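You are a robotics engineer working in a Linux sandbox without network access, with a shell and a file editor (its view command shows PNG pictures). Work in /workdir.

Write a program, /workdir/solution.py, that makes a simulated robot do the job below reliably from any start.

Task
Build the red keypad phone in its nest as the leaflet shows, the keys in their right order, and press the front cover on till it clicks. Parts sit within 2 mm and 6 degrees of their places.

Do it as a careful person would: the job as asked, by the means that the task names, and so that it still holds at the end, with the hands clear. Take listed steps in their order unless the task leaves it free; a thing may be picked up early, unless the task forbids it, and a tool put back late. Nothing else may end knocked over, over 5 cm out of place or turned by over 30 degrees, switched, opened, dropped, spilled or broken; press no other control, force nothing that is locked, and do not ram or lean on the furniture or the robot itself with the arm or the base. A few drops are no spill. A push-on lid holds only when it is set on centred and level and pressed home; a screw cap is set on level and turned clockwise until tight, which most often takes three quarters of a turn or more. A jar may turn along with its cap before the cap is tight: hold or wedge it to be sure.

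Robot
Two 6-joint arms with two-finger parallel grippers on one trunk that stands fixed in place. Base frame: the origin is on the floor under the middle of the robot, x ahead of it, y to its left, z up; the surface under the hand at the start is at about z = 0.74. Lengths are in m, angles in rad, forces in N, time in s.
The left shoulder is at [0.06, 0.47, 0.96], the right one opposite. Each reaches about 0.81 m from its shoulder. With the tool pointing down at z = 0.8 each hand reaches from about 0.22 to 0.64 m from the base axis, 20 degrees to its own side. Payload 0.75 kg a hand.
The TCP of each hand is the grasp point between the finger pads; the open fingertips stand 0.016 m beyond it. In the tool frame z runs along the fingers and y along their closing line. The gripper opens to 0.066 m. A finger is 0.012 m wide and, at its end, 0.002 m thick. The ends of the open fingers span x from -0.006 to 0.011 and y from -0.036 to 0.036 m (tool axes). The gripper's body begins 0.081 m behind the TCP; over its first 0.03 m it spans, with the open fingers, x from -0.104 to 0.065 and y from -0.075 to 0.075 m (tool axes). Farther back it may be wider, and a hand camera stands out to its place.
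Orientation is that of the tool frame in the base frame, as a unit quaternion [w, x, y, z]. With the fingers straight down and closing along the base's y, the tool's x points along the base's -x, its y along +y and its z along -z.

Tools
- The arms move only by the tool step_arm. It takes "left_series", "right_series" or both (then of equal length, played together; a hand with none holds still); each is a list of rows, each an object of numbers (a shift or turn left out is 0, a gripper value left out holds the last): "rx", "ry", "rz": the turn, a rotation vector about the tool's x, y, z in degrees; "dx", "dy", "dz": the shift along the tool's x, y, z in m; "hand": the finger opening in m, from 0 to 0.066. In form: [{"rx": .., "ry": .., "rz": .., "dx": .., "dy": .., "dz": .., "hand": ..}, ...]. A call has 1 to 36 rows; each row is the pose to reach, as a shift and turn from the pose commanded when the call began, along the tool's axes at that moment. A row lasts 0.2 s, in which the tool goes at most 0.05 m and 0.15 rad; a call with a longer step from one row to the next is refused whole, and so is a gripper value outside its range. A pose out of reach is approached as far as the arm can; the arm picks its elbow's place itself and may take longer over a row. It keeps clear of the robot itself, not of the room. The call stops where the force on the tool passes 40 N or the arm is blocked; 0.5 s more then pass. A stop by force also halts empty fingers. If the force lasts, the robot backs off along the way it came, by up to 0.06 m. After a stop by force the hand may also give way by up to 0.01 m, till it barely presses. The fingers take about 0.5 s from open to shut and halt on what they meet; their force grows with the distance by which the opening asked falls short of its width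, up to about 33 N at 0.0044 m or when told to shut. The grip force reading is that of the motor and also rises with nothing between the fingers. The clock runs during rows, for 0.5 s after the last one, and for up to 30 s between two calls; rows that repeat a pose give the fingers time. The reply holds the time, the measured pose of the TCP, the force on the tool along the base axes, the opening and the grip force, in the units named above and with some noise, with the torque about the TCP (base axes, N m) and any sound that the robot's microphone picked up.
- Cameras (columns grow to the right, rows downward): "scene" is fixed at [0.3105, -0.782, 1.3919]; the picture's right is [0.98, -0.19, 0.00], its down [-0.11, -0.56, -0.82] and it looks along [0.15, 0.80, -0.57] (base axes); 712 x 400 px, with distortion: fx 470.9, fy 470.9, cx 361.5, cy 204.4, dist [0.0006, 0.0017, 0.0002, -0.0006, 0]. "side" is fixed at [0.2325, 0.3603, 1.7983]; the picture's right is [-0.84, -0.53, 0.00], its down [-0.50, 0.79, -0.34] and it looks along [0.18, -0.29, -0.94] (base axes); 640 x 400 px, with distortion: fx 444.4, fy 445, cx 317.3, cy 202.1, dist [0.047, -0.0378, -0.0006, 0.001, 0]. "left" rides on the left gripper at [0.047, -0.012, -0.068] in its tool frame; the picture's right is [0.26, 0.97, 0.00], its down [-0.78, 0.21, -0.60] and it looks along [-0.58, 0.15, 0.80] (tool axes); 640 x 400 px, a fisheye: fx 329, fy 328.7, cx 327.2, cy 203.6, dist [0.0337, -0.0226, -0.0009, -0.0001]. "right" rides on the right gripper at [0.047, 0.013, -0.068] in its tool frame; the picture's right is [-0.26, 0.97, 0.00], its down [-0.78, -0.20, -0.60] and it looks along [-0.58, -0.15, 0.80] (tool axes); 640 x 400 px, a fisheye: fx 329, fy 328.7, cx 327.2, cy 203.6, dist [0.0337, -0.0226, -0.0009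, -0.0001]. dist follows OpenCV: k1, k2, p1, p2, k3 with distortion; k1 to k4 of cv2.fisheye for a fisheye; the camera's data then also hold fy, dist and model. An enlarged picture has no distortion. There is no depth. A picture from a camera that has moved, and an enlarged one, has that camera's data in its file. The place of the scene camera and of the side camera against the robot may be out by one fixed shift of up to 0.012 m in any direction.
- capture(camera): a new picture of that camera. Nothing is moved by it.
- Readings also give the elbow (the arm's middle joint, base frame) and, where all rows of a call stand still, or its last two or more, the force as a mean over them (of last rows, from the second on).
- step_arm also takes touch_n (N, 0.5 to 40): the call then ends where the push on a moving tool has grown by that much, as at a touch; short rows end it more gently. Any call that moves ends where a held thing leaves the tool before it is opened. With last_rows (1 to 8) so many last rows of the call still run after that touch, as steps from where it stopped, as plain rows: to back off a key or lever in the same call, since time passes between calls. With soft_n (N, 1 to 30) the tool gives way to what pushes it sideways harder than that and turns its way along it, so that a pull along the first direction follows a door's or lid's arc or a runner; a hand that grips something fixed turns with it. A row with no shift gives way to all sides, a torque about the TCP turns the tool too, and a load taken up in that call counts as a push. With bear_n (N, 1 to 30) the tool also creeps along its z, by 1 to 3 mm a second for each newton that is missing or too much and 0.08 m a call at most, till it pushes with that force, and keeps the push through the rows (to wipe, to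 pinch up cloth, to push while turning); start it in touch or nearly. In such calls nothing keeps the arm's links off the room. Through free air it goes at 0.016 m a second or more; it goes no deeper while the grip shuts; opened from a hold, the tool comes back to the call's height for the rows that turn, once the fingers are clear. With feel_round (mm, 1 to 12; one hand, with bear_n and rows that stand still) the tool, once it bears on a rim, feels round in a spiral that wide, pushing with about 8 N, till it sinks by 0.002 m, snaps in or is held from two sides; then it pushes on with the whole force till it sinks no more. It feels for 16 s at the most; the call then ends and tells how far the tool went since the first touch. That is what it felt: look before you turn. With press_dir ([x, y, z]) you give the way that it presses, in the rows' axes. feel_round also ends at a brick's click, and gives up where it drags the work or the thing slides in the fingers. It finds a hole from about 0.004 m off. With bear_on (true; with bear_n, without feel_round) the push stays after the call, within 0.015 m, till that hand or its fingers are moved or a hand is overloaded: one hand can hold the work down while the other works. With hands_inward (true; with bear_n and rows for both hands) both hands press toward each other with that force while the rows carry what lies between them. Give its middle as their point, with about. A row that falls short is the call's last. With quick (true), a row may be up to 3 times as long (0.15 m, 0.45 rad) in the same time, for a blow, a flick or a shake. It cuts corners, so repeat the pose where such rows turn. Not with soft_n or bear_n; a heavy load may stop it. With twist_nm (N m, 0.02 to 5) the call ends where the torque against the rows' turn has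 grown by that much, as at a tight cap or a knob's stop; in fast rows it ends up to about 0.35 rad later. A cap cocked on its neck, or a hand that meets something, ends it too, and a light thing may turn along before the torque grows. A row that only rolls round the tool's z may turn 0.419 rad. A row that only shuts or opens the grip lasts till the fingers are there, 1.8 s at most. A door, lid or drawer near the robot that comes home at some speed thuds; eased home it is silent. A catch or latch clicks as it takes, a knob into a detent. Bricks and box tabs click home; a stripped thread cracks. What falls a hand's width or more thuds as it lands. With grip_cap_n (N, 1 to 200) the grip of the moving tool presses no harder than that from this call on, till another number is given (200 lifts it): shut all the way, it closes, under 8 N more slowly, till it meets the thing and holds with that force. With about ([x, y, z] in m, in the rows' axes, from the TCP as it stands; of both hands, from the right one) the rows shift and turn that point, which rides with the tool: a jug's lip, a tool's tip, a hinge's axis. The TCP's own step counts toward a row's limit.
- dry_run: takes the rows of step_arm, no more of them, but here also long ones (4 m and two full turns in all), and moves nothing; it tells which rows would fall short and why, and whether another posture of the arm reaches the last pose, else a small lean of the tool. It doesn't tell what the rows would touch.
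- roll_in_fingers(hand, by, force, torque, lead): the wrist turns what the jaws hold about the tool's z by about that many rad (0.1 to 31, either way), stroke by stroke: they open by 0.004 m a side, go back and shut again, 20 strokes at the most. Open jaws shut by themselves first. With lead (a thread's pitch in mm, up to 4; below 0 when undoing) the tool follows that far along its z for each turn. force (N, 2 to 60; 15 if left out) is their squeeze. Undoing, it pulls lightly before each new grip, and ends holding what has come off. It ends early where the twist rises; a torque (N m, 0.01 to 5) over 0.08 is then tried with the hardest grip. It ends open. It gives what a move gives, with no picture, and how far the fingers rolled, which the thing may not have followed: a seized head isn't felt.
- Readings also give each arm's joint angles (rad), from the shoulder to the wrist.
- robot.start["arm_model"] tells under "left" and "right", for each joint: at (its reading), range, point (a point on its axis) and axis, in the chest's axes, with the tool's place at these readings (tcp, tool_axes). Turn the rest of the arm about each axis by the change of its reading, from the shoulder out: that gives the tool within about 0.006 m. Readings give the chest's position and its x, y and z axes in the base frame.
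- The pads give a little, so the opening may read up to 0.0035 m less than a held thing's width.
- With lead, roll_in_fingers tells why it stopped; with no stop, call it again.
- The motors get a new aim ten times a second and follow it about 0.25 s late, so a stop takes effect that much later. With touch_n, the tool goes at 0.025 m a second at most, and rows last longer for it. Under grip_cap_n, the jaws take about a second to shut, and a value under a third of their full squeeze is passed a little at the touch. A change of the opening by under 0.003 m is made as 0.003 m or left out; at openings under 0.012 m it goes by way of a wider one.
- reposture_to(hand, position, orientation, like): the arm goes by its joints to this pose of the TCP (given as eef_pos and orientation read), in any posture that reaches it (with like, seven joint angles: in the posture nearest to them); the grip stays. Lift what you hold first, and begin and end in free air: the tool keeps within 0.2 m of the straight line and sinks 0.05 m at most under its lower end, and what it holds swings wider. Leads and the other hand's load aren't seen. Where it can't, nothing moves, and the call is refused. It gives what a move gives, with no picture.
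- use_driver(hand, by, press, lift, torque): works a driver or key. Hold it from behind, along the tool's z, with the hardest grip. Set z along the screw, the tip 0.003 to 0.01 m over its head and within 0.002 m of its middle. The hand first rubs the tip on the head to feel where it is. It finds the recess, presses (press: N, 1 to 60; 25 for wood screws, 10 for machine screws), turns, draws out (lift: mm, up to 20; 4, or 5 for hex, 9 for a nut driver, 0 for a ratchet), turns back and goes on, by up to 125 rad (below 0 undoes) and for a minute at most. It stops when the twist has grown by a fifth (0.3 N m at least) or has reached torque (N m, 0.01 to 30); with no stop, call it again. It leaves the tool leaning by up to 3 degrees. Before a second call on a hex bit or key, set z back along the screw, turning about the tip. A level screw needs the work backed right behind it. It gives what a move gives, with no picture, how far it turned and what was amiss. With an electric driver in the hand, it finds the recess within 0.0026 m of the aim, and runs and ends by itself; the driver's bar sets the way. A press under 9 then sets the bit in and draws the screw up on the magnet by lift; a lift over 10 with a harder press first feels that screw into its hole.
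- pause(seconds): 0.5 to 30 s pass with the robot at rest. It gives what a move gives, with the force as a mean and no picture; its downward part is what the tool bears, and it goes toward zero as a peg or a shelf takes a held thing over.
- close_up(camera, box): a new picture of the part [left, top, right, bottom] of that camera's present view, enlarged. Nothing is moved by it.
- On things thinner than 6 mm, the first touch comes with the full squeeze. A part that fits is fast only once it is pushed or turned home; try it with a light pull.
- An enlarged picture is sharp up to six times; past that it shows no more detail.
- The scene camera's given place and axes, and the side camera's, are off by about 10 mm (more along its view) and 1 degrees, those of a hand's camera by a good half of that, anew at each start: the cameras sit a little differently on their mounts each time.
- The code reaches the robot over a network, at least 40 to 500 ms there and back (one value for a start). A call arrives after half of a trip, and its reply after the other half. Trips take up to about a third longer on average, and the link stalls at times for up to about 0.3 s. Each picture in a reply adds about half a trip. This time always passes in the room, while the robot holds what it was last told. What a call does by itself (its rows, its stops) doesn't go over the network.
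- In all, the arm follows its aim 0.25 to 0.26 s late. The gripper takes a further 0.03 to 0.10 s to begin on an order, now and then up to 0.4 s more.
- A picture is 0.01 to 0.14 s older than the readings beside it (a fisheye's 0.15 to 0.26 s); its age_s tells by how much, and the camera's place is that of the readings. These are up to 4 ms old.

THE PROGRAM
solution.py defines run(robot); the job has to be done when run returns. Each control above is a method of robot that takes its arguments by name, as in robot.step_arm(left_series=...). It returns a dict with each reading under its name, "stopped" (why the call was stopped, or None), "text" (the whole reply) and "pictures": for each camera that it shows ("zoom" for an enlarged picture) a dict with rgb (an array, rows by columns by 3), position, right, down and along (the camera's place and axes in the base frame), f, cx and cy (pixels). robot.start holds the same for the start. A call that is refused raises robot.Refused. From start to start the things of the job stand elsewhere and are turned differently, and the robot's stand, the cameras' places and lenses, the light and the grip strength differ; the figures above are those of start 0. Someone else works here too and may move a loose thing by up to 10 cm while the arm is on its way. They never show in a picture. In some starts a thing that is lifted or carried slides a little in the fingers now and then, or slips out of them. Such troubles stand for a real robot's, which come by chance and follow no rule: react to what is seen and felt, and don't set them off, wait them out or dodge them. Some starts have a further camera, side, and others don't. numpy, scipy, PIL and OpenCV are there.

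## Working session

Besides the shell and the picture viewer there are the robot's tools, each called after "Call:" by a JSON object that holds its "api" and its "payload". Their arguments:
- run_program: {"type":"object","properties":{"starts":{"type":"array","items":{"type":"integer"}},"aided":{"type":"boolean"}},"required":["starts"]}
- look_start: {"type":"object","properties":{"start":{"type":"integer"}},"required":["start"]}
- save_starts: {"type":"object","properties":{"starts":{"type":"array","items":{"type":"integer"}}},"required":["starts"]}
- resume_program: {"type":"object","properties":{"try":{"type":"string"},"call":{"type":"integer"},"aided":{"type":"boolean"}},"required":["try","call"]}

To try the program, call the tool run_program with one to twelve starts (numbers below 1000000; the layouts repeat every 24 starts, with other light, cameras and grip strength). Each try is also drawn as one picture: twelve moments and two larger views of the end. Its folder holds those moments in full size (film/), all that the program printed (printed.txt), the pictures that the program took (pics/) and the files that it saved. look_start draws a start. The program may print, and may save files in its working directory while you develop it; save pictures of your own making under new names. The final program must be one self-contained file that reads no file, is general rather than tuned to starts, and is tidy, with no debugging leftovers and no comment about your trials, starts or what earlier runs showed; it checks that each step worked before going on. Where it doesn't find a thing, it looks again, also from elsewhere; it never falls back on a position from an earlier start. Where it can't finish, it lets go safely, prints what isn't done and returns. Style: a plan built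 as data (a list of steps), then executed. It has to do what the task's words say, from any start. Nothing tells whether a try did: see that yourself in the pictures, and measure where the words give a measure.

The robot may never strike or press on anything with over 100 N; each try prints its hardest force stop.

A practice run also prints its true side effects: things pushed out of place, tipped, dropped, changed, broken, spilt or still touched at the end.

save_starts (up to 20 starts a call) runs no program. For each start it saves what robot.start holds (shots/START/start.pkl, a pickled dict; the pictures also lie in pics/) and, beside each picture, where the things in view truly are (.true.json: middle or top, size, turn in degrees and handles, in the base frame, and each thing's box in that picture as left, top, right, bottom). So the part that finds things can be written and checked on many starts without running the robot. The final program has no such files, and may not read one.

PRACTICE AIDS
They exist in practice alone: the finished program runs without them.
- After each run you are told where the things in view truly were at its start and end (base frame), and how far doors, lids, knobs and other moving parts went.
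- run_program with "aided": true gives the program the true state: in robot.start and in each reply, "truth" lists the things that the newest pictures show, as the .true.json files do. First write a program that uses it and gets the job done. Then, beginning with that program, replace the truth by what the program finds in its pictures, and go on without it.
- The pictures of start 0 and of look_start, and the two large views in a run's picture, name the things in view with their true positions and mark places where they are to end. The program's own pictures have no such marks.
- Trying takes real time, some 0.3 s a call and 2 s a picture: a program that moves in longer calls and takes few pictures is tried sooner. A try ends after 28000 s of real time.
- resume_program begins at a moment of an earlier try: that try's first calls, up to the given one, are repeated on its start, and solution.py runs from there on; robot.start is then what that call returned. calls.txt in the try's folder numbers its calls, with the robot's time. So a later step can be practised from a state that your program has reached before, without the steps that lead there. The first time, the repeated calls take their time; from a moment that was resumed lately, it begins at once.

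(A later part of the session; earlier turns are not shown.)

```bash
cd /workdir; ls; ls dev runs; cat src/1_geometry.py src/2_models.py
```

```text
__pycache__
dev
pics
runs
shots
solution.py
src
start0
dev:
an1.py
an2.py
an3.py
an4.py
an5.py
boot.pkl
boot.py
build.sh
cal1.pkl
cal1.py
cal2.py
cal3.pkl
cal3.py
e1.py
e2.py
e3.py
e4.py
e5.py
e6.py
e7.py
eng.py
fing.py
fp.py
fr1.py
hook.py
klib.py
layouts.pkl
lib.py
mk.sh
models.py
mont.py
ov.py
par.json
plot.py
pm.py
rv.py
t.py
v.png
v0.png
v1.png
v2.png
x1.py
x2.py
x3.py

runs:
002_start1
004_start0
005_start0
006_start0
007_start0
008_start0
009_start1
009_start12
010_start0
010_start12
010_start2
010_start7
011_start0
011_start1
011_start2
012_start0
012_start1
012_start2
013_start3
013_start4
013_start6
014_start0
014_start1
015_start0
015_start1
016_start0
016_start12
017_start0
017_start10
017_start5
017_start8
017_start9
"""Build the red keypad phone in its nest.

The hand cameras are calibrated against the fingers and the nest, the parts are found by
fitting their shapes to pictures, and each is carried to its seat and checked there.
Poses are 4 x 4 matrices in the base frame; lengths are in m unless they are marked mm.
"""
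import functools
import itertools
from dataclasses import dataclass, field

import cv2
import numpy as np
from scipy.optimize import least_squares
from scipy.spatial.transform import Rotation

cv2.setNumThreads(1)

MM = 0.001
DEG = np.pi / 180
UP = np.array([0.0, 0.0, 1.0])


class Trouble(Exception):
    """Something did not go as it should."""


# ---------------------------------------------------------------- poses

def turn(vector):
    """The rotation matrix of a rotation vector."""
    return cv2.Rodrigues(np.array(vector, float))[0]


def turn_vector(matrix):
    return cv2.Rodrigues(np.ascontiguousarray(matrix))[0].ravel()


def about_x(angle):
    c, s = np.cos(angle), np.sin(angle)
    return np.array([[1.0, 0, 0], [0, c, -s], [0, s, c]])


def about_y(angle):
    c, s = np.cos(angle), np.sin(angle)
    return np.array([[c, 0, s], [0, 1.0, 0], [-s, 0, c]])


def about_z(angle):
    c, s = np.cos(angle), np.sin(angle)
    return np.array([[c, -s, 0], [s, c, 0], [0, 0, 1.0]])


def pose(rotation=None, position=(0, 0, 0)):
    result = np.eye(4)
    result[:3, 3] = position
    if rotation is not None:
        result[:3, :3] = rotation
    return result


def inverse(frame):
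    return pose(frame[:3, :3].T, -frame[:3, :3].T @ frame[:3, 3])


def carry(frame, points):
    """Points given in a frame, in the frame that it stands in."""
    return np.asarray(points) @ frame[:3, :3].T + frame[:3, 3]


def shifted(frame, shift):
    return pose(frame[:3, :3], frame[:3, 3] + shift)


def twist(numbers):
    """The pose of six numbers: a shift and a rotation vector."""
    return pose(turn(numbers[3:]), numbers[:3])


def difference(first, second):
    """The six numbers that lead from one pose to another, in the axes of the first."""
    step = inverse(first) @ second
    return np.concatenate([step[:3, 3], turn_vector(step[:3, :3])])


def tilt_of(frame):
    return np.arccos(np.clip(frame[2, 2], -1, 1))


def yaw_of(frame):
    return np.arctan2(frame[1, 0], frame[0, 0])


def unit(vector):
    return np.asarray(vector, float) / np.linalg.norm(vector)


def from_quaternion(quaternion):
    w, axis = quaternion[0], np.array(quaternion[1:], float)
    size = np.linalg.norm(axis)
    return turn(axis / max(size, 1e-12) * 2 * np.arctan2(size, w))


def to_quaternion(matrix):
    vector = turn_vector(matrix)
    angle = np.linalg.norm(vector)
    return [float(np.cos(angle / 2))] + (vector / max(angle, 1e-12) * np.sin(angle / 2)).tolist()


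# ---------------------------------------------------------------- kinematics

SHOULDER = {"left": np.array([0.06, 0.47, 0.96]), "right": np.array([0.06, -0.47, 0.96])}
UPPER_ARM = np.array([0.06, 0.0, 0.3])
FOREARM = 0.3
HAND = 0.2
JOINT_MIN = np.array([-3.0, -1.8, 0.45, -2.6, 0.3, -2.9])
JOINT_MAX = np.array([3.0, 1.2, 3.0, 2.6, 1.8, 2.9])
FINGERS_DOWN = np.diag([-1.0, 1.0, -1.0])
TIP = np.array([0.0, 0.0, 0.016])


def chain(side, joints):
    """The tool's pose, with the axes of the six joints and a point on each."""
    waist = about_z(joints[0])
    upper = waist @ about_y(joints[1])
    fore = upper @ about_y(joints[2])
    rolled = fore @ about_z(joints[3])
    hand = rolled @ about_y(joints[4]) @ about_z(joints[5])
    shoulder = SHOULDER[side]
    elbow = shoulder + upper @ UPPER_ARM
    wrist = elbow + fore[:, 2] * FOREARM
    axes = np.array([UP, upper[:, 1], fore[:, 1], fore[:, 2], rolled[:, 1], hand[:, 2]])
    points = np.array([shoulder, shoulder, elbow, wrist, wrist, wrist])
    return pose(hand, wrist + hand[:, 2] * HAND), axes, points


def tool_at(side, joints):
    return chain(side, joints)[0]


def joints_at(side, tool):
    """The joints for a tool pose; the arm is stretched where the pose is too far."""
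    wrist = tool[:3, 3] - HAND * tool[:3, 2] - SHOULDER[side]
    upper, crank = np.linalg.norm(UPPER_ARM), np.arctan2(UPPER_ARM[0], UPPER_ARM[2])
    bend = np.arccos(np.clip((wrist @ wrist - upper ** 2 - FOREARM ** 2) / (2 * upper * FOREARM), -1, 1))
    waist = np.arctan2(wrist[1], wrist[0])
    slope = np.arctan2(np.hypot(wrist[0], wrist[1]), wrist[2])
    lift = slope - np.arctan2(FOREARM * np.sin(bend), upper + FOREARM * np.cos(bend)) - crank
    rest = (about_z(waist) @ about_y(lift + bend + crank)).T @ tool[:3, :3]
    return np.array([waist, lift, bend + crank, np.arctan2(rest[1, 2], rest[0, 2]),
                     np.arccos(np.clip(rest[2, 2], -1, 1)), np.arctan2(rest[2, 1], -rest[2, 0])])


def in_range(joints, slack=0.0):
    return bool((joints > JOINT_MIN + slack).all() and (joints < JOINT_MAX - slack).all())


def jacobian(side, joints, point):
    """How a point on the tool moves, and the tool turns, with each joint."""
    _, axes, points = chain(side, joints)
    return np.hstack([np.cross(axes, point - points), axes]).T


def tool_pose(position, yaw=0.0, lean=0.0):
    """Fingers down, turned about the vertical and leaning about their closing line."""
    return pose(about_z(yaw) @ FINGERS_DOWN @ about_y(lean), position)



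# ---------------------------------------------------------------- shapes (given in mm)

COLOURS = {"mat": (66, 150, 153), "white": (228, 226, 212), "dark": (52, 52, 54), "red": (185, 48, 52),
           "green": (52, 130, 72), "blue": (62, 105, 200), "yellow": (232, 180, 60),
           "grey": (170, 170, 165), "navy": (35, 48, 66)}
CORNERS = ((1, 1), (-1, 1), (-1, -1), (1, -1))
WALL_SHADE = 0.62


def rect(width, length, x=0.0, y=0.0, radius=0.0):
    arc = np.linspace(0, 1, 5) if radius else [0]
    return np.array([(x + a * (width / 2 - radius) + radius * np.cos((k + t) * np.pi / 2),
                      y + b * (length / 2 - radius) + radius * np.sin((k + t) * np.pi / 2))
                     for k, (a, b) in enumerate(CORNERS) for t in arc])


def span(x0, x1, y0, y1):
    return rect(abs(x1 - x0), abs(y1 - y0), (x0 + x1) / 2, (y0 + y1) / 2)


def disc(diameter, x=0.0, y=0.0, count=16):
    angles = np.arange(count) * 2 * np.pi / count
    return np.column_stack([x + diameter / 2 * np.cos(angles), y + diameter / 2 * np.sin(angles)])


def oval(x, y, half_width, half_height):
    ring = disc(2, count=14) * (half_width, half_height) + (x, y)
    return np.vstack([ring, ring[:1]]).ravel()


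def stroke(numbers, width):
    """The outline of a pen stroke through x, y, x, y, ..."""
    line = np.reshape(numbers, (-1, 2))
    along = np.gradient(line, axis=0)
    across = along[:, ::-1] * (1, -1) / np.linalg.norm(along, axis=1, keepdims=True) * width / 2
    return np.vstack([line + across, (line - across)[::-1]])


@dataclass
class Slab:
    """An outline drawn up from one height to another, tapering if it has another outline on top."""
    colour: str
    bottom: float
    top: float
    outline: np.ndarray
    holes: tuple = ()
    top_outline: np.ndarray = None
    shade: float = 1.0
    trust: float = 1.0

    def rings(self, height):
        outline = self.outline
        if self.top_outline is not None:
            outline = outline + (self.top_outline - outline) * (height - self.bottom) / (self.top - self.bottom)
        loops = [outline] + [hole[::-1] for hole in self.holes]
        return [np.column_stack([loop, np.full(len(loop), height)]) * MM for loop in loops]


def print_on(colour, height, outline, **options):
    return Slab(colour, height, height, np.array(outline, float), **options)


def guides(colour, bottom, top, x, y, width, length, arm, chamfer, shade=1.0):
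    """The four chamfered corners of a pocket."""
    slabs, thick = [], 1.6
    for a, b in CORNERS:
        def block(x0, x1, y0, y1):
            return span(x + a * (width / 2 + x0), x + a * (width / 2 + x1),
                        y + b * (length / 2 + y0), y + b * (length / 2 + y1))
        slabs += [Slab(colour, bottom, top, block(0, thick, -arm, thick), (), block(chamfer, thick, -arm, thick), shade),
                  Slab(colour, bottom, top, block(-arm, 0, 0, thick), (), block(-arm, 0, chamfer, thick), shade)]
    return slabs


class Shape:
    """A stack of slabs, as faces to paint and edges to look for. Its origin is the middle of its foot."""

    def __init__(self, size, slabs):
        self.size, self.slabs = np.array(size) * MM, slabs
        self.middle = UP * self.size[2] / 2
        self.radius = np.linalg.norm(self.size) / 2
        self.corners = np.array(list(itertools.product((-0.5, 0.5), (-0.5, 0.5), (0, 1)))) * self.size
        self.colours = np.array([np.array(COLOURS[slab.colour]) * slab.shade * shade
                                 for slab in slabs for shade in (1, WALL_SHADE)], np.float32)
        levels = sorted({height for slab in slabs for height in (slab.bottom, slab.top)})
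        self.caps = [(slab.rings(slab.bottom), slab.rings(slab.top)) for slab in slabs]
        pieces, whole = [], []
        for index, slab in enumerate(slabs):
            cuts = [height for height in levels if slab.bottom <= height <= slab.top]
            pieces += [(index, quad) for low, high in zip(cuts, cuts[1:]) for quad in self.quads(slab, low, high)]
            whole += [(index, quad) for quad in self.quads(slab, slab.bottom, slab.top)]
        self.piece_slab, self.pieces = map(np.array, zip(*pieces))
        self.wall_slab, self.walls = map(np.array, zip(*whole))
        lengths = [len(ring) for rings, _ in self.caps for ring in rings]
        self.previous_wall = np.concatenate([np.roll(np.arange(end - length, end), 1)
                                             for end, length in zip(np.cumsum(lengths), lengths)])
        self.wall_trust = np.array([slab.trust for slab in slabs])[self.wall_slab]

    @staticmethod
    def quads(slab, low, high):
        return [quad for below, above in zip(slab.rings(low), slab.rings(high))
                for quad in np.stack([below, np.roll(below, -1, 0), np.roll(above, -1, 0), above], axis=1)]


NEST_TOP, SHELL_FLOOR, SHELL_RIM, BOARD_SEAT, BOARD_TOP = 8.3, 1.3, 5.7, 7.1, 1.2
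PINS = ((18, 54), (-18, 54), (21, -56), (-21, -56))


def nest_shape():
    top, tall = NEST_TOP, NEST_TOP + 5
    slabs = [Slab("white", 0, top, rect(100, 170.2, radius=1.5)),
             print_on("yellow", top, [(-9.9, 70.5), (9.9, 70.5), (0, 83.1)]),
             Slab("white", top, tall, span(-28.1, 28.1, -62.5, -68.4), (), span(-28.1, 28.1, -64.9, -68.4))]
    for a, b in CORNERS:
        slabs += [Slab("grey", top, top + 2.2, disc(8, a * 42.3, b * 76.4)),
                  print_on("dark", top + 2.2, disc(2.7, a * 42.3, b * 76.4, 12)),
                  Slab("white", top, tall, span(a * 28.1, a * 34.3, b * 46.7, b * 68.4), (),
                       span(a * 30.6, a * 34.3, b * 46.7, b * 68.4))]
    slabs += [Slab("white", top, tall, span(a * 12.2, a * 28.1, 62.5, 68.4), (), span(a * 12.2, a * 28.1, 64.9, 68.4))
              for a in (1, -1)]
    return Shape((100, 170, top), slabs)


def shell_shape():
    floor, inside = SHELL_FLOOR, rect(52.8, 120.8, radius=4.4)
    slabs = [Slab("red", 0, floor, inside, shade=0.8, trust=0),
             Slab("red", 0, SHELL_RIM, rect(56, 124, radius=6), (inside,)),
             Slab("red", 2, SHELL_RIM, span(-7, 7, 62, 65.4))]
    for a in (-1, 0, 1):
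        slabs += [Slab("yellow", floor, 4.6, rect(2, 2, a * 6, 8.8)),
                  print_on("red", floor, rect(14.8, 1, -10.5, 34 + a * 3.5), shade=0.4)]
    for x, y in PINS:
        slabs += [Slab("red", floor, BOARD_SEAT, disc(5.1, x, y), shade=0.9),
                  Slab("red", BOARD_SEAT, 9.9, disc(2.4, x, y, 10), trust=0.5),
                  Slab("red", 9.9, 12, disc(2.4, x, y, 10), (), disc(0.6, x, y, 10), trust=0)]
    for pocket in ((0, -18, 34.7, 50.7, 6), (-10.5, 34, 20.7, 14.7, 4), (14.5, 34, 10.7, 10.7, 4)):
        slabs += guides("red", floor, 4, *pocket, chamfer=1, shade=0.9)
    return Shape((56, 124, SHELL_RIM), slabs)


def cover_shape():
    outline, window = rect(56, 124, radius=6), span(-20.2, 20.2, 15.1, 43)
    return Shape((56, 124, 8), [
        Slab("red", 0, 5.6, outline, (rect(52.8, 120.8, radius=4.4),)),
        Slab("red", 5.6, 8, outline, (span(-21.8, 21.8, -52.1, 3.8), window)),
        print_on("dark", 8, span(-24.2, 24.2, 6.6, 46.5), holes=(window,)),
        *(print_on("dark", 8, rect(11.3, 0.9, 0, 52.3 + a * 1.8)) for a in (-1, 0, 1))])


def battery_shape():
    return Shape((34, 50, 5.5), [
        Slab("dark", 0, 5.5, rect(34, 50, radius=1.6)),
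        print_on("white", 5.5, span(-16.4, 16.4, -24.45, 18)),
        print_on("blue", 5.5, span(-16.4, 16.4, -10.1, -2.6)),
        print_on("grey", 5.5, span(-10.3, 10.5, -20.5, -13.6), shade=0.8, trust=0),
        *(print_on("yellow", 5.5, rect(4.2, 4.6, a * 6.1, 21.8)) for a in (-1, 0, 1))])


def board_shape():
    top = BOARD_TOP
    return Shape((50, 118, top), [
        Slab("green", 0, top, rect(50, 118, radius=3.8), tuple(disc(2.9, x, y, 10) for x, y in PINS)),
        print_on("white", top, span(-23.3, 23.3, -51.8, 4.1)),
        print_on("yellow", top, span(-8, 8, 9, 12.5)),
        *(print_on("grey", top, disc(5.5, a * 14, -2 - b * 11)) for a in (-1, 0, 1) for b in range(5)),
        *guides("white", top, 3.2, 0, 27, 42.7, 34.7, 6, 0.7),
        *guides("white", top, 3.2, 0, 52.4, 14.7, 6.7, 2.5, 0.7)])


def display_shape():
    return Shape((42, 34, 3.5), [
        Slab("white", 0, 3.5, rect(42, 34, radius=0.6)),
        print_on("navy", 3.5, span(-19.45, 19.45, -10.9, 15.5)),
        print_on("yellow", 3.5, span(-8.45, 8.45, -16.55, -12.4))])


def frame_shape():
    return Shape((49, 63.6, 2.4), [
        Slab("dark", 0, 2.4, span(-24.5, 24.5, -31.8, -24), (disc(3.2, 21, -29, 12), disc(3.2, -21, -29, 12)), shade=1.3),
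        *(Slab("dark", 0, 2.4, span(a * 20.9, a * 24.5, -24, 31.8), (), span(a * 21.9, a * 24.5, -24, 31.8), 1.2)
          for a in (1, -1)),
        *(Slab("dark", 0, 2.4, rect(41.8, 1.05, 0, -13.6 + 11 * k)) for k in range(4)),
        Slab("dark", 0, 2.4, span(-20.9, 20.9, 29.8, 31.8))])


SIX = (1.3, 1.5, 0.85, 2.2, 0.1, 2.4, -0.95, 1.9, -1.45, 0.5, -1.45, -0.9, -1, -2.1, 0, -2.48,
       1, -2.1, 1.4, -1, 1.05, -0.1, 0.1, 0.28, -1, -0.2)
HANDSET = (1.55, [(-3.7, -1.65, -2.65, 0.75), (-2.9, 0.88, 2.9, 0.88), (2.65, 0.75, 3.7, -1.65)])
GLYPHS = {  # the pen's width and its strokes
    "1": (1.0, [(0.1, 2.8, 0.1, -2.5), (-1.85, -2.45, 2, -2.45), (-1.85, 1.45, -0.1, 2.45)]),
    "2": (1.0, [(-1.45, 1.15, -1.05, 2.05, 0, 2.35, 1, 2.05, 1.3, 1.2, 0.85, 0.25, -0.9, -1.25, -1.55, -2.3),
                (-2.05, -2.42, 1.92, -2.42)]),
    "3": (1.0, [(-1.45, 1.25, -1, 2.1, 0, 2.35, 1, 2.05, 1.25, 1.2, 0.8, 0.3, -0.65, 0),
                (0, 0, 1.05, -0.45, 1.42, -1.3, 1.05, -2.15, 0, -2.47, -1.05, -2.15, -1.5, -1.3)]),
    "4": (0.95, [(0.87, 2.8, 0.87, -2.85), (-2.25, -1.28, 2.15, -1.28), (-1.8, -1.1, 0.6, 2.6)]),
    "5": (1.0, [(1.7, 2.38, -1.35, 2.38), (-1.2, 2.8, -1.4, -0.35),
                (-1.1, -0.1, 0.2, 0.42, 1.15, 0, 1.48, -1, 1.05, -2.05, 0, -2.43, -1, -2.15, -1.5, -1.45)]),
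    "6": (1.0, [SIX]),
    "7": (1.05, [(-2, 2.3, 1.88, 2.3), (1.45, 2.1, 0.3, 0.3, -0.4, -1.4, -0.6, -2.85)]),
    "8": (1.0, [oval(0, 1.28, 1.3, 1.12), oval(0, -1.2, 1.47, 1.25)]),
    "9": (1.0, [-np.array(SIX) - 0.04]),
    "0": (1.0, [oval(-0.07, 0, 1.45, 2.45)]),
    "*": (0.7, [(-0.07, -0.75, -0.07 + 1.55 * np.sin(k * 72 * DEG), -0.75 + 1.55 * np.cos(k * 72 * DEG))
                for k in range(5)]),
    "#": (0.58, [(-1.55, -2.85, -0.35, 2.75), (0.35, -2.85, 1.55, 2.75),
                 (-1.95, 0.88, 2.15, 0.88), (-2.15, -1.08, 1.98, -1.08)]),
    "call": HANDSET,
    "OK": (0.8, [oval(-2.05, 0, 1.65, 1.73), (0.93, 2, 0.93, -2.08), (1.2, -0.5, 3.7, 2), (2.1, 0.1, 3.8, -2.08)]),
    "end": HANDSET}
KEY_GROUNDS = {"call": "green", "OK": "dark", "end": "red"}


def row_shape(keys):
    top = 6.2
    slabs = [Slab("white", 0, 3, rect(41, 9, radius=1.2))]
    for x, key in zip((-14, 0, 14), keys):
        slabs.append(Slab("white", 3, top, rect(13, 9, x, 0, 1.5)))
        if key in KEY_GROUNDS:
            slabs.append(print_on(KEY_GROUNDS[key], top, rect(11.6, 7.55, x, 0, 0.8), shade=1.25))
        width, strokes = GLYPHS[key]
        slabs += [print_on("white" if key in KEY_GROUNDS else "dark", top, stroke(line, width) + (x, 0), trust=0.7)
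                  for line in strokes]
    return Shape((41, 9, top), slabs)


def capped_shape(size, colour, outline, cap_colour, cap):
    return Shape(size, [Slab(colour, 0, size[2], outline), print_on(cap_colour, size[2], cap)])


def finger_section(back, side, opening, margin=0.0):
    """A finger's cross-section, so many mm behind its tip, in the tool's x and y."""
    inner = opening / MM / 2 - 0.2
    return span(-5 - 0.377 * back - margin, 5 + 0.19 * back + margin,
                side * (inner + 0.103 * back - margin), side * (inner + 1.45 + 0.448 * back + margin))


def fingers_shape(opening, near, far, margin=0.0):
    """Both fingers in the tool's frame, between two distances behind their tips."""
    tip = TIP[2] / MM
    return Shape((30, 60, 30), [
        Slab("dark", tip - far, tip - near + margin, finger_section(far, side, opening, margin), (),
             finger_section(near, side, opening, margin), 0.8) for side in (1, -1)])


NEST = nest_shape()
SHAPES = {
    "back shell": shell_shape(),
    "motor": capped_shape((10, 10, 5), "grey", disc(10, count=24), "blue", disc(8, count=24)),
    "speaker": capped_shape((20, 14, 5), "dark", rect(20, 14, radius=3), "white", rect(15.1, 9, radius=3)),
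    "battery": battery_shape(),
    "board": board_shape(),
    "earpiece": capped_shape((14, 6, 3.5), "dark", rect(14, 6, radius=1), "yellow", rect(13.1, 5.1, radius=0.6)),
    "display": display_shape(),
    "key frame": frame_shape(),
    "call row": row_shape(("call", "OK", "end")),
    "row 123": row_shape("123"),
    "row 456": row_shape("456"),
    "row 789": row_shape("789"),
    "row *0#": row_shape("*0#"),
    "front cover": cover_shape()}
```

```bash
cd /workdir; cat src/3_vision.py
```

```text
# ---------------------------------------------------------------- fitting shapes to pictures

OVERSAMPLE = 2
NEAREST = 0.004
HIDDEN = 1
PROFILE = 5
REACH = 4
PROFILE_WEIGHTS = np.exp(-0.5 * (np.arange(-PROFILE, PROFILE + 1) / 2.2) ** 2).astype(np.float32)


class Picture:
    """A pinhole picture, the pose of its camera and the shapes that hide a part of it."""

    def __init__(self, rgb, focal, centre, camera, hiding=()):
        self.rgb, self.focal, self.centre, self.camera, self.hiding = rgb, focal, centre, camera, hiding
        self.size = np.array(rgb.shape[1::-1])
        self.hues = None

    def project(self, seen):
        """The pixels of points given in the camera's frame."""
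        return seen[..., :2] / np.maximum(seen[..., 2:], NEAREST) * self.focal + self.centre

    def pixels(self, points):
        return self.project(carry(inverse(self.camera), points))

    def shows(self, pixels, margin=0):
        return ((pixels >= margin) & (pixels <= self.size - 1 - margin)).all(axis=-1)

    def scale_at(self, point):
        """Pixels per metre at a point."""
        return self.focal / max(carry(inverse(self.camera), point)[2], NEAREST)

    def cut_out(self, points, reduction):
        """The part of the picture about these points, made smaller."""
        pixels, margin = self.pixels(points), 20 * reduction
        low = np.clip(pixels.min(axis=0) - margin, 0, self.size - 2 * reduction).astype(int)
        high = np.clip(pixels.max(axis=0) + margin, low + 2 * reduction, self.size).astype(int)
        size = (high - low) // reduction
        high = low + size * reduction
        rgb = cv2.resize(self.rgb[low[1]:high[1], low[0]:high[0]], tuple(size), interpolation=cv2.INTER_AREA)
        return Picture(cv2.GaussianBlur(rgb.astype(np.float32), (0, 0), 0.6), self.focal / reduction,
                       (self.centre - low + 0.5) / reduction - 0.5, self.camera, self.hiding)


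def facing(quads, eye):
    normals = np.cross(quads[:, 1] - quads[:, 0], quads[:, 3] - quads[:, 0])
    return ((eye - quads[:, 0]) * normals).sum(axis=1) > 0


def in_front(loop):
    """What is left of a loop of points before the camera."""
    if loop[:, 2].min() >= NEAREST:
        return loop
    kept = []
    for a, b in zip(loop, np.roll(loop, -1, 0)):
        if a[2] >= NEAREST:
            kept.append(a)
        if (a[2] >= NEAREST) != (b[2] >= NEAREST):
            kept.append(a + (b - a) * (NEAREST - a[2]) / (b[2] - a[2]))
    return np.reshape(kept, (-1, 3))


def paint(canvas, picture, shape, place, first, plain=False):
    """Paint the numbers of a shape's faces from far to near, layer by layer."""
    seen = inverse(picture.camera) @ place
    eye = inverse(seen)[:3, 3]

    def grid(points):
        return np.round(np.clip((picture.project(points) + 0.5) * OVERSAMPLE - 0.5, -3e4, 3e4) * 16).astype(np.int32)

    faces = []
    for index, (slab, (under, over)) in enumerate(zip(shape.slabs, shape.caps)):
        if eye[2] > slab.top * MM:
            faces.append((slab.top * MM - eye[2], index, 2 * index, over))
        elif eye[2] < slab.bottom * MM < slab.top * MM:
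            faces.append((eye[2] - slab.bottom * MM, -index, 2 * index, under))
    front = facing(shape.pieces, eye)
    pieces = shape.pieces[front]
    away, quads = pieces.mean(axis=1) - eye, carry(seen, pieces)
    faces += [(-abs(step[2]), -np.hypot(step[0], step[1]), 2 * index + 1, grid(in_front(quad)) if near else drawn)
              for step, index, quad, drawn, near in zip(away.round(7), shape.piece_slab[front].tolist(), quads,
                                                        grid(quads), quads[..., 2].min(axis=1) < NEAREST)]
    for _, _, face, outline in sorted(faces, key=lambda face: face[:2]):
        loops = [outline] if face % 2 else [grid(in_front(carry(seen, loop))) for loop in outline]
        if len(loops[0]):
            cv2.fillPoly(canvas, [loop for loop in loops if len(loop)], first if plain else first + face, cv2.LINE_8, 4)


def render(picture, scene):
    """The face numbers that (shape, pose) pairs give, their colours, and the last shape's first number."""
    canvas = np.zeros(picture.size[::-1] * OVERSAMPLE, np.uint16)
    colours, first = [np.array([COLOURS["mat"], COLOURS["dark"]], np.float32)], 0
    for shape, place in scene:
        first = sum(map(len, colours))
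        paint(canvas, picture, shape, place, first)
        colours.append(shape.colours)
    for shape, place in picture.hiding:
        paint(canvas, picture, shape, place, HIDDEN, plain=True)
    return canvas, np.vstack(colours), first


def face_at(canvas, pixels):
    index = np.round((pixels + 0.5) * OVERSAMPLE - 0.5).astype(int)
    return canvas[np.clip(index[..., 1], 0, canvas.shape[0] - 1),
                  np.clip(index[..., 0], 0, canvas.shape[1] - 1)].astype(int)


def edge_points(picture, shape, place, canvas, first):
    """Points along the visible edges: in the shape, in the picture, their normals and their trust."""
    seen = inverse(picture.camera) @ place
    eye, walls = inverse(seen)[:3, 3], shape.walls
    tall = walls[:, 3, 2] > walls[:, 0, 2]
    front = facing(walls, eye)
    starts = np.vstack([walls[:, 3], walls[:, 0], walls[:, 0]])
    ends = np.vstack([walls[:, 2], walls[:, 1], walls[:, 3]])
    trust = np.tile(shape.wall_trust, 3) * np.concatenate([
        front | (eye[2] > walls[:, 3, 2]), tall & (front | (eye[2] < walls[:, 0, 2])),
        tall & (front != front[shape.previous_wall])])
    seen_starts, seen_ends = carry(seen, starts), carry(seen, ends)
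    lines = picture.project(seen_ends) - picture.project(seen_starts)
    lengths = np.linalg.norm(lines, axis=1)
    usable = np.minimum(lengths, 1500) * (trust > 0) * (np.minimum(seen_starts[:, 2], seen_ends[:, 2]) > 0.01)
    run = np.cumsum(usable)
    spacing = np.clip(run[-1] / 600, 2.5, 7)
    marks = np.arange(spacing / 2, run[-1], spacing)
    edge = np.searchsorted(run, marks)
    points = ends[edge] + (starts[edge] - ends[edge]) * ((run[edge] - marks) / usable[edge])[:, None]
    pixels = picture.project(carry(seen, points))
    normals = lines[edge, ::-1] * (1, -1) / lengths[edge, None]
    faces = face_at(canvas, pixels[:, None] + normals[:, None] * np.array([-1, 1, -3.5, 3.5])[:, None])
    own = (faces[:, :2] - first) // 2 == np.tile(shape.wall_slab, 3)[edge, None]
    keep = (faces[:, 0] != faces[:, 1]) & own.any(axis=1) & (faces != HIDDEN).all(axis=1) & picture.shows(pixels, 4)
    return points[keep], pixels[keep], normals[keep], trust[edge][keep] * spacing / 6


@dataclass
class Edges:
    """Points of a shape, each with the line in the picture on which it was found."""
    points: np.ndarray
    normals: np.ndarray
    offsets: np.ndarray
    weights: np.ndarray
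    sought: float

    def misses(self, picture, place):
        """How many pixels each point is off its line, and how that changes with a twist of the shape."""
        seen = inverse(picture.camera) @ place
        points = carry(seen, self.points)
        inward = -(self.normals * points[:, :2]).sum(axis=1) / points[:, 2]
        slopes = np.column_stack([self.normals, inward]) * (picture.focal / points[:, 2:]) @ seen[:3, :3]
        return ((self.normals * picture.project(points)).sum(axis=1) - self.offsets,
                np.hstack([slopes, np.cross(self.points, slopes)]))


def find_edges(picture, shape, place, behind):
    """Search across each edge for the change of colour that the rendering has there."""
    canvas, colours, first = render(picture, [*behind, (shape, place)])
    points, pixels, normals, trust = edge_points(picture, shape, place, canvas, first)
    if len(points) < 8:
        return None

    def across(steps):
        return pixels[:, None] + normals[:, None] * steps[:, None]

    wanted = colours[face_at(canvas, across(np.arange(-4 * (PROFILE + 3), 4 * (PROFILE + 3) + 1) / 4))]
    wanted = cv2.GaussianBlur(wanted, (0, 1), sigmaX=3.6, sigmaY=0.01)[:, ::4]
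    wanted = (wanted[:, 2:] - wanted[:, :-2])[:, 2:-2]
    line, along = across(np.arange(-PROFILE - REACH - 1, PROFILE + REACH + 2)), normals[:, None, ::-1] * (-1, 1)
    found = sum(cv2.remap(picture.rgb, (line + step * along).astype(np.float32), None, cv2.INTER_LINEAR,
                          borderMode=cv2.BORDER_REPLICATE) for step in (-1.3, 0, 1.3)) / 3
    found = np.lib.stride_tricks.sliding_window_view(found[:, 2:] - found[:, :-2], 2 * PROFILE + 1, axis=1)
    strength = np.einsum("nkc,nkc,k->n", wanted, wanted, PROFILE_WEIGHTS)[:, None] + 1e-6
    likeness = np.einsum("ndck,nkc->nd", found, wanted * PROFILE_WEIGHTS[:, None]) / np.sqrt(
        strength * (np.einsum("ndck,ndck,k->nd", found, found, PROFILE_WEIGHTS) + 60 + 0.02 * strength))
    steps = np.arange(-REACH, REACH + 1)
    best = np.argmax((likeness - 0.12 * (steps / REACH) ** 2)[:, 1:-1], axis=1) + 1
    before, peak, after = (likeness[np.arange(len(best)), best + k] for k in (-1, 0, 1))
    shift = steps[best] + np.clip(0.5 * (before - after) / np.minimum(before - 2 * peak + after, -1e-6), -1, 1)
    sought = trust * np.clip(np.sqrt(strength[:, 0]) / 60, 0, 1)
    sure = np.clip((peak - 0.45) / 0.35, 0, 1) * (peak >= np.maximum(before, after) - 0.03)
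    return Edges(points, normals, (normals * pixels).sum(axis=1) + shift, sought * sure, sought.sum())


def spread(shift, angle):
    """The covariance of a pose with so much doubt in its position and its turn."""
    return np.diag(np.concatenate([np.broadcast_to(shift, 3), np.broadcast_to(angle, 3)]) ** 2)


@dataclass
class Estimate:
    """A pose, its covariance in its own axes, and the share of the edges that bore it out."""
    pose: np.ndarray
    covariance: np.ndarray
    score: float = 0.0

    def moved(self, frame):
        return Estimate(frame @ self.pose, self.covariance, self.score)

    def loosened(self, shift, angle):
        return Estimate(self.pose, self.covariance + spread(shift, angle), self.score)


CAMERA_DOUBT = spread(0.25 * MM, 0.15 * DEG)


def reductions_for(picture, shape, guess, finest):
    """From the coarsest picture that the guess needs down to the finest."""
    scale = picture.scale_at(carry(guess.pose, shape.middle))
    doubt = np.sqrt(np.diag(guess.covariance))
    blur = (doubt[:3].max() + doubt[3:].max() * shape.radius * 0.5) * scale
    coarsest = min(blur / 1.5, np.sort(shape.size)[1] * scale / 7)
    levels = [level for level in (16, 11, 8, 5, 3, 2, 1) if finest < level <= coarsest]
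    return levels + [finest, finest]


def fit(picture, shape, guess, behind=(), camera_doubt=CAMERA_DOUBT, finest=1, start=None):
    """What is known of a shape's pose once this picture is added to the guess."""
    start = start or guess
    place = start.pose
    pull = np.linalg.inv(guess.covariance + camera_doubt)
    for reduction in reductions_for(picture, shape, start, finest):
        part = picture.cut_out(carry(place, shape.walls.reshape(-1, 3)), reduction)
        edges = find_edges(part, shape, place, behind)
        if edges is None and reduction == finest:
            return Estimate(guess.pose, guess.covariance)
        if edges is None:
            continue
        for tolerance in (2.0, 2.0, 1.2, 1.0, 0.8):
            misses, slopes = edges.misses(part, place)
            weights = edges.weights / (1 + (misses / tolerance) ** 2) ** 2
            information = slopes.T @ (slopes * weights[:, None])
            gradient = slopes.T @ (weights * misses)
            last = place
            place = place @ twist(-np.linalg.solve(information + pull, gradient + pull @ difference(guess.pose, place)))
    score = (edges.weights * np.exp(-0.5 * misses ** 2)).sum() / max(edges.sought, 8.0)
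    ray = unit(carry(inverse(place), picture.camera[:3, 3]))
    depth_doubt = picture.focal / picture.scale_at(place[:3, 3]) * 0.03 * MM / shape.radius
    doubt = camera_doubt + np.pad(np.outer(ray, ray) * depth_doubt ** 2, (0, 3))
    damping = np.linalg.inv(np.eye(6) + information @ doubt)
    prior = np.linalg.inv(guess.covariance)
    covariance = np.linalg.inv(damping @ information + prior)
    step = -covariance @ (damping @ gradient + prior @ difference(guess.pose, last))
    return Estimate(last @ twist(step), covariance, score)


# ---------------------------------------------------------------- searching pictures for shapes

HUES = {"mat": (-0.46, -0.245), "white": (-0.01, 0.02), "red": (0.52, 0.26), "green": (-0.42, 0.06),
        "blue": (-0.21, -0.47), "yellow": (0.12, 0.42), "dark": (-0.07, -0.06)}
MAT, WHITE, DARK = (list(HUES).index(name) for name in ("mat", "white", "dark"))
FACES = {"top": np.eye(3), "near side": about_x(-np.pi / 2), "far side": about_x(np.pi / 2), "foot": about_x(np.pi)}
CHANCE = np.random.default_rng(1)


def hue_of(rgb):
    """The number of the nearest hue, for colours as they are in neutral light."""
    rgb = np.asarray(rgb, np.float32)
    light = rgb.max(axis=-1)
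    red = (rgb[..., 0] - rgb[..., 1]) / (light + 30)
    yellow = ((rgb[..., 0] + rgb[..., 1]) / 2 - rgb[..., 2]) / (light + 30)
    hue = np.argmin([(red - a) ** 2 + (yellow - b) ** 2 for a, b in HUES.values()], axis=0)
    return np.where((hue == WHITE) | (hue == DARK), np.where(light > 112, WHITE, DARK),
                    np.where(light < 45, DARK, hue)).astype(np.uint8)


HUE_TABLE = hue_of(np.moveaxis(np.mgrid[2:256:4, 2:256:4, 2:256:4], 0, -1))


def hues_in(picture):
    """The hue of each pixel, with the light judged by the colour of the mat."""
    if picture.hues is None:
        red, green, blue = sample = picture.rgb[::4, ::4].reshape(-1, 3).T.astype(float)
        mat = (green > 1.5 * red) & (blue > 1.5 * red) & (np.abs(green - blue) < 0.2 * green) & (green > 60)
        gain = np.array(COLOURS["mat"]) / np.median(sample[:, mat], axis=1) if mat.mean() > 0.02 else np.ones(3)
        rgb = cv2.GaussianBlur(picture.rgb, (3, 3), 0.6) * gain.astype(np.float32)
        picture.hues = HUE_TABLE[tuple(np.moveaxis(np.minimum(rgb, 255).astype(np.uint8) // 4, -1, 0))]
    return picture.hues


def hidden_in(picture):
    return render(picture, [])[0][::OVERSAMPLE, ::OVERSAMPLE] == HIDDEN


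def hue_shares(hues, reduction):
    """How much of each hue there is about each pixel of a smaller picture."""
    return np.array([cv2.GaussianBlur(cv2.resize((hues == hue).astype(np.float32), None, fx=1 / reduction,
                                                 fy=1 / reduction, interpolation=cv2.INTER_AREA), (0, 0), 1.1)
                     for hue in range(len(HUES))])


@functools.cache
def probes_of(shape, face):
    """Points on a face of the shape and round it, in groups by the hue to expect, with that hue's share."""
    extent = np.abs(FACES[face] @ shape.size)
    grain = float(np.clip(shape.radius / 14, 0.55 * MM, 3 * MM))
    count = 4 * (int(extent[:2].max() / grain) + 12)
    to_face = pose(FACES[face], -FACES[face] @ shape.middle - UP * extent[2] / 2)
    view = Picture(np.zeros((count, count, 3)), 4 / grain, np.full(2, (count - 1) / 2), pose(about_x(np.pi), UP))
    canvas, colours, _ = render(view, [(shape, to_face)])
    shares = hue_shares(hue_of(colours)[canvas], 4 * OVERSAMPLE)
    x, y = (np.mgrid[:count // 4, :count // 4][::-1] - (count / 4 - 1) / 2) * grain * np.array([1, -1])[:, None, None]
    outside = np.maximum(np.abs(x) - extent[0] / 2, np.abs(y) - extent[1] / 2) / grain
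    groups = []
    for hue, share in enumerate(shares):
        chosen = (outside > 1.5) & (outside < 3) if hue == MAT else share > max(0.6 * share.max(), 0.12)
        points = np.column_stack([x[chosen], y[chosen], np.zeros(chosen.sum())])
        if len(points):
            order = [0]
            while len(order) < min(len(points), 20):
                order.append(np.linalg.norm(points[:, None] - points[order], axis=2).min(axis=1).argmax())
            groups.append((hue, points[order], share[chosen][order], share[outside < 0].sum()))
    return to_face, grain, groups


def search(picture, shape, face, height, near=None, count=3):
    """The likeliest poses of a shape that lies on a surface at about this height, with this face up."""
    to_face, grain, groups = probes_of(shape, face)
    level, eye = height - carry(to_face, shape.corners)[:, 2].min(), picture.camera[:3, 3]
    aim = picture.camera[:3, :3] @ np.append((picture.size / 2 - picture.centre) / picture.focal, 1)
    middle = near[0] if near else eye + aim * (level - eye[2]) / min(aim[2], -0.3)
    reduction = max(picture.scale_at(middle) * grain, 1.0)
    shares = hue_shares(hues_in(picture), reduction)
    shares[MAT] = 0.4 + 0.6 * shares[MAT]
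    unseen = cv2.resize(hidden_in(picture).astype(np.float32), shares.shape[:0:-1], interpolation=cv2.INTER_AREA)
    shares = np.pad(shares * (1 - unseen), ((0, 0), (1, 1), (1, 1)))
    unseen = np.pad(unseen, 1, constant_values=1)
    to_camera = inverse(picture.camera)

    def cells(seen):
        index = np.clip((picture.project(seen) + 0.5) / reduction + 1, 0, np.array(unseen.shape[::-1]) - 1)
        return index[..., 1].astype(np.int32) * unseen.shape[1] + index[..., 0].astype(np.int32)

    def scores(rotations, positions, probes):
        rotations = (to_camera[:3, :3] @ rotations).astype(np.float32).transpose(0, 2, 1)
        positions = carry(to_camera, positions).astype(np.float32)[:, None]
        total = 1.0
        for hue, points, wanted, _ in groups:
            index = cells(points[:probes].astype(np.float32) @ rotations + positions)
            met = np.minimum(shares[hue].take(index) / wanted[:probes], 1) + 0.45 * unseen.take(index)
            total = total * (0.03 + np.minimum(met, 1).mean(axis=1))
        return total ** (1 / len(groups))

    reach = near[1] if near else 1.6 * (eye[2] - level)
    grid = np.mgrid[-reach:reach:1.5 * grain, -reach:reach:1.5 * grain].reshape(2, -1).T
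    spots = np.column_stack([grid + middle[:2], np.full(len(grid), level)])
    spots = spots[picture.shows(picture.pixels(spots)) & (np.linalg.norm(grid, axis=1) <= reach)]
    window = (int(2 * shape.radius / grain) | 1,) * 2
    for hue, _, _, amount in groups[1:]:
        around = cv2.boxFilter(shares[hue] + 0.2 * unseen * min(amount / window[0] ** 2, 1), -1, window, normalize=False)
        spots = spots[around.take(cells(carry(to_camera, spots))) > 0.25 * amount]
    if not len(spots):
        return []
    turns = np.array([about_z(yaw) for yaw in np.arange(0, 360, 12) * DEG])
    table = np.array([scores(rotation[None], spots, 7) for rotation in turns])
    best = np.argsort(-table, axis=None)[:150 * count]
    rotations, positions = turns[best // len(spots)], spots[best % len(spots)]
    found = []
    while len(found) < 3 * count and len(positions):
        rotation, position = rotations[0], positions[0]
        apart = (np.linalg.norm(positions - position, axis=1) > 4 * grain) | (rotations[:, :, 0] @ rotation[:, 0] < 0.85)
        rotations, positions = rotations[apart], positions[apart]
        found.append(polish(scores, rotation, position, grain, eye))
    found.sort(key=lambda candidate: -candidate[0])
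    doubt = spread(np.array([grain, grain, 6 * MM]), np.array([15, 15, 7]) * DEG)
    doubt = np.kron(np.eye(2), FACES[face].T) @ doubt @ np.kron(np.eye(2), FACES[face])
    return [Estimate(place @ to_face, doubt, score) for score, place in found[:count]]


def polish(scores, rotation, position, grain, eye):
    """Improve a rough pose by trying others about it, tilted ones too."""
    change = np.zeros(6)
    steps = np.array([grain, grain, 0.02, 14 * DEG, 14 * DEG, 6 * DEG])
    for _ in range(4):
        tries = change + CHANCE.normal(size=(160, 6)) * steps
        tries[:, 2] = np.clip(tries[:, 2], -0.03, 0.1)
        rotations = Rotation.from_rotvec(tries[:, 3:]).as_matrix() @ rotation
        positions = position + tries[:, :3] * (1, 1, 0) + (eye - position) * tries[:, 2:3]
        results = scores(rotations, positions, None) * (1 - 0.15 * (tries[:, 3:5] ** 2).sum(axis=1))
        order = np.argsort(-results)
        change, steps = tries[order[:12]].mean(axis=0), 0.5 * steps + 0.4 * tries[order[:12]].std(axis=0)
    return float(results[order[0]]), pose(turn(change[3:]) @ rotation, position + change[:3] * (1, 1, 0)
                                          + (eye - position) * change[2])


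def turned_round(estimate, shape):
    """The same estimate with the shape's ends exchanged, about its axis that is nearest to upright."""
    half_turn = np.diag(np.where(np.arange(3) == np.abs(estimate.pose[2, :3]).argmax(), 1.0, -1.0))
    return Estimate(estimate.pose @ pose(half_turn, shape.middle - half_turn @ shape.middle), estimate.covariance)


def best_fit(picture, shape, guesses, behind=(), camera_doubt=CAMERA_DOUBT):
    """Fit each guess roughly, either way round, and the best of them exactly."""
    rough = int(np.clip(picture.scale_at(guesses[0].pose[:3, 3]) * shape.radius / 70, 1, 3))
    tries = [fit(picture, shape, way, behind, camera_doubt, rough)
             for guess in guesses for way in (guess, turned_round(guess, shape))]
    best = max(tries, key=lambda estimate: estimate.score)
    return fit(picture, shape, Estimate(best.pose, spread(0.01, 0.3)), behind, camera_doubt,
               start=best.loosened(0.7 * MM, 2 * DEG))
```

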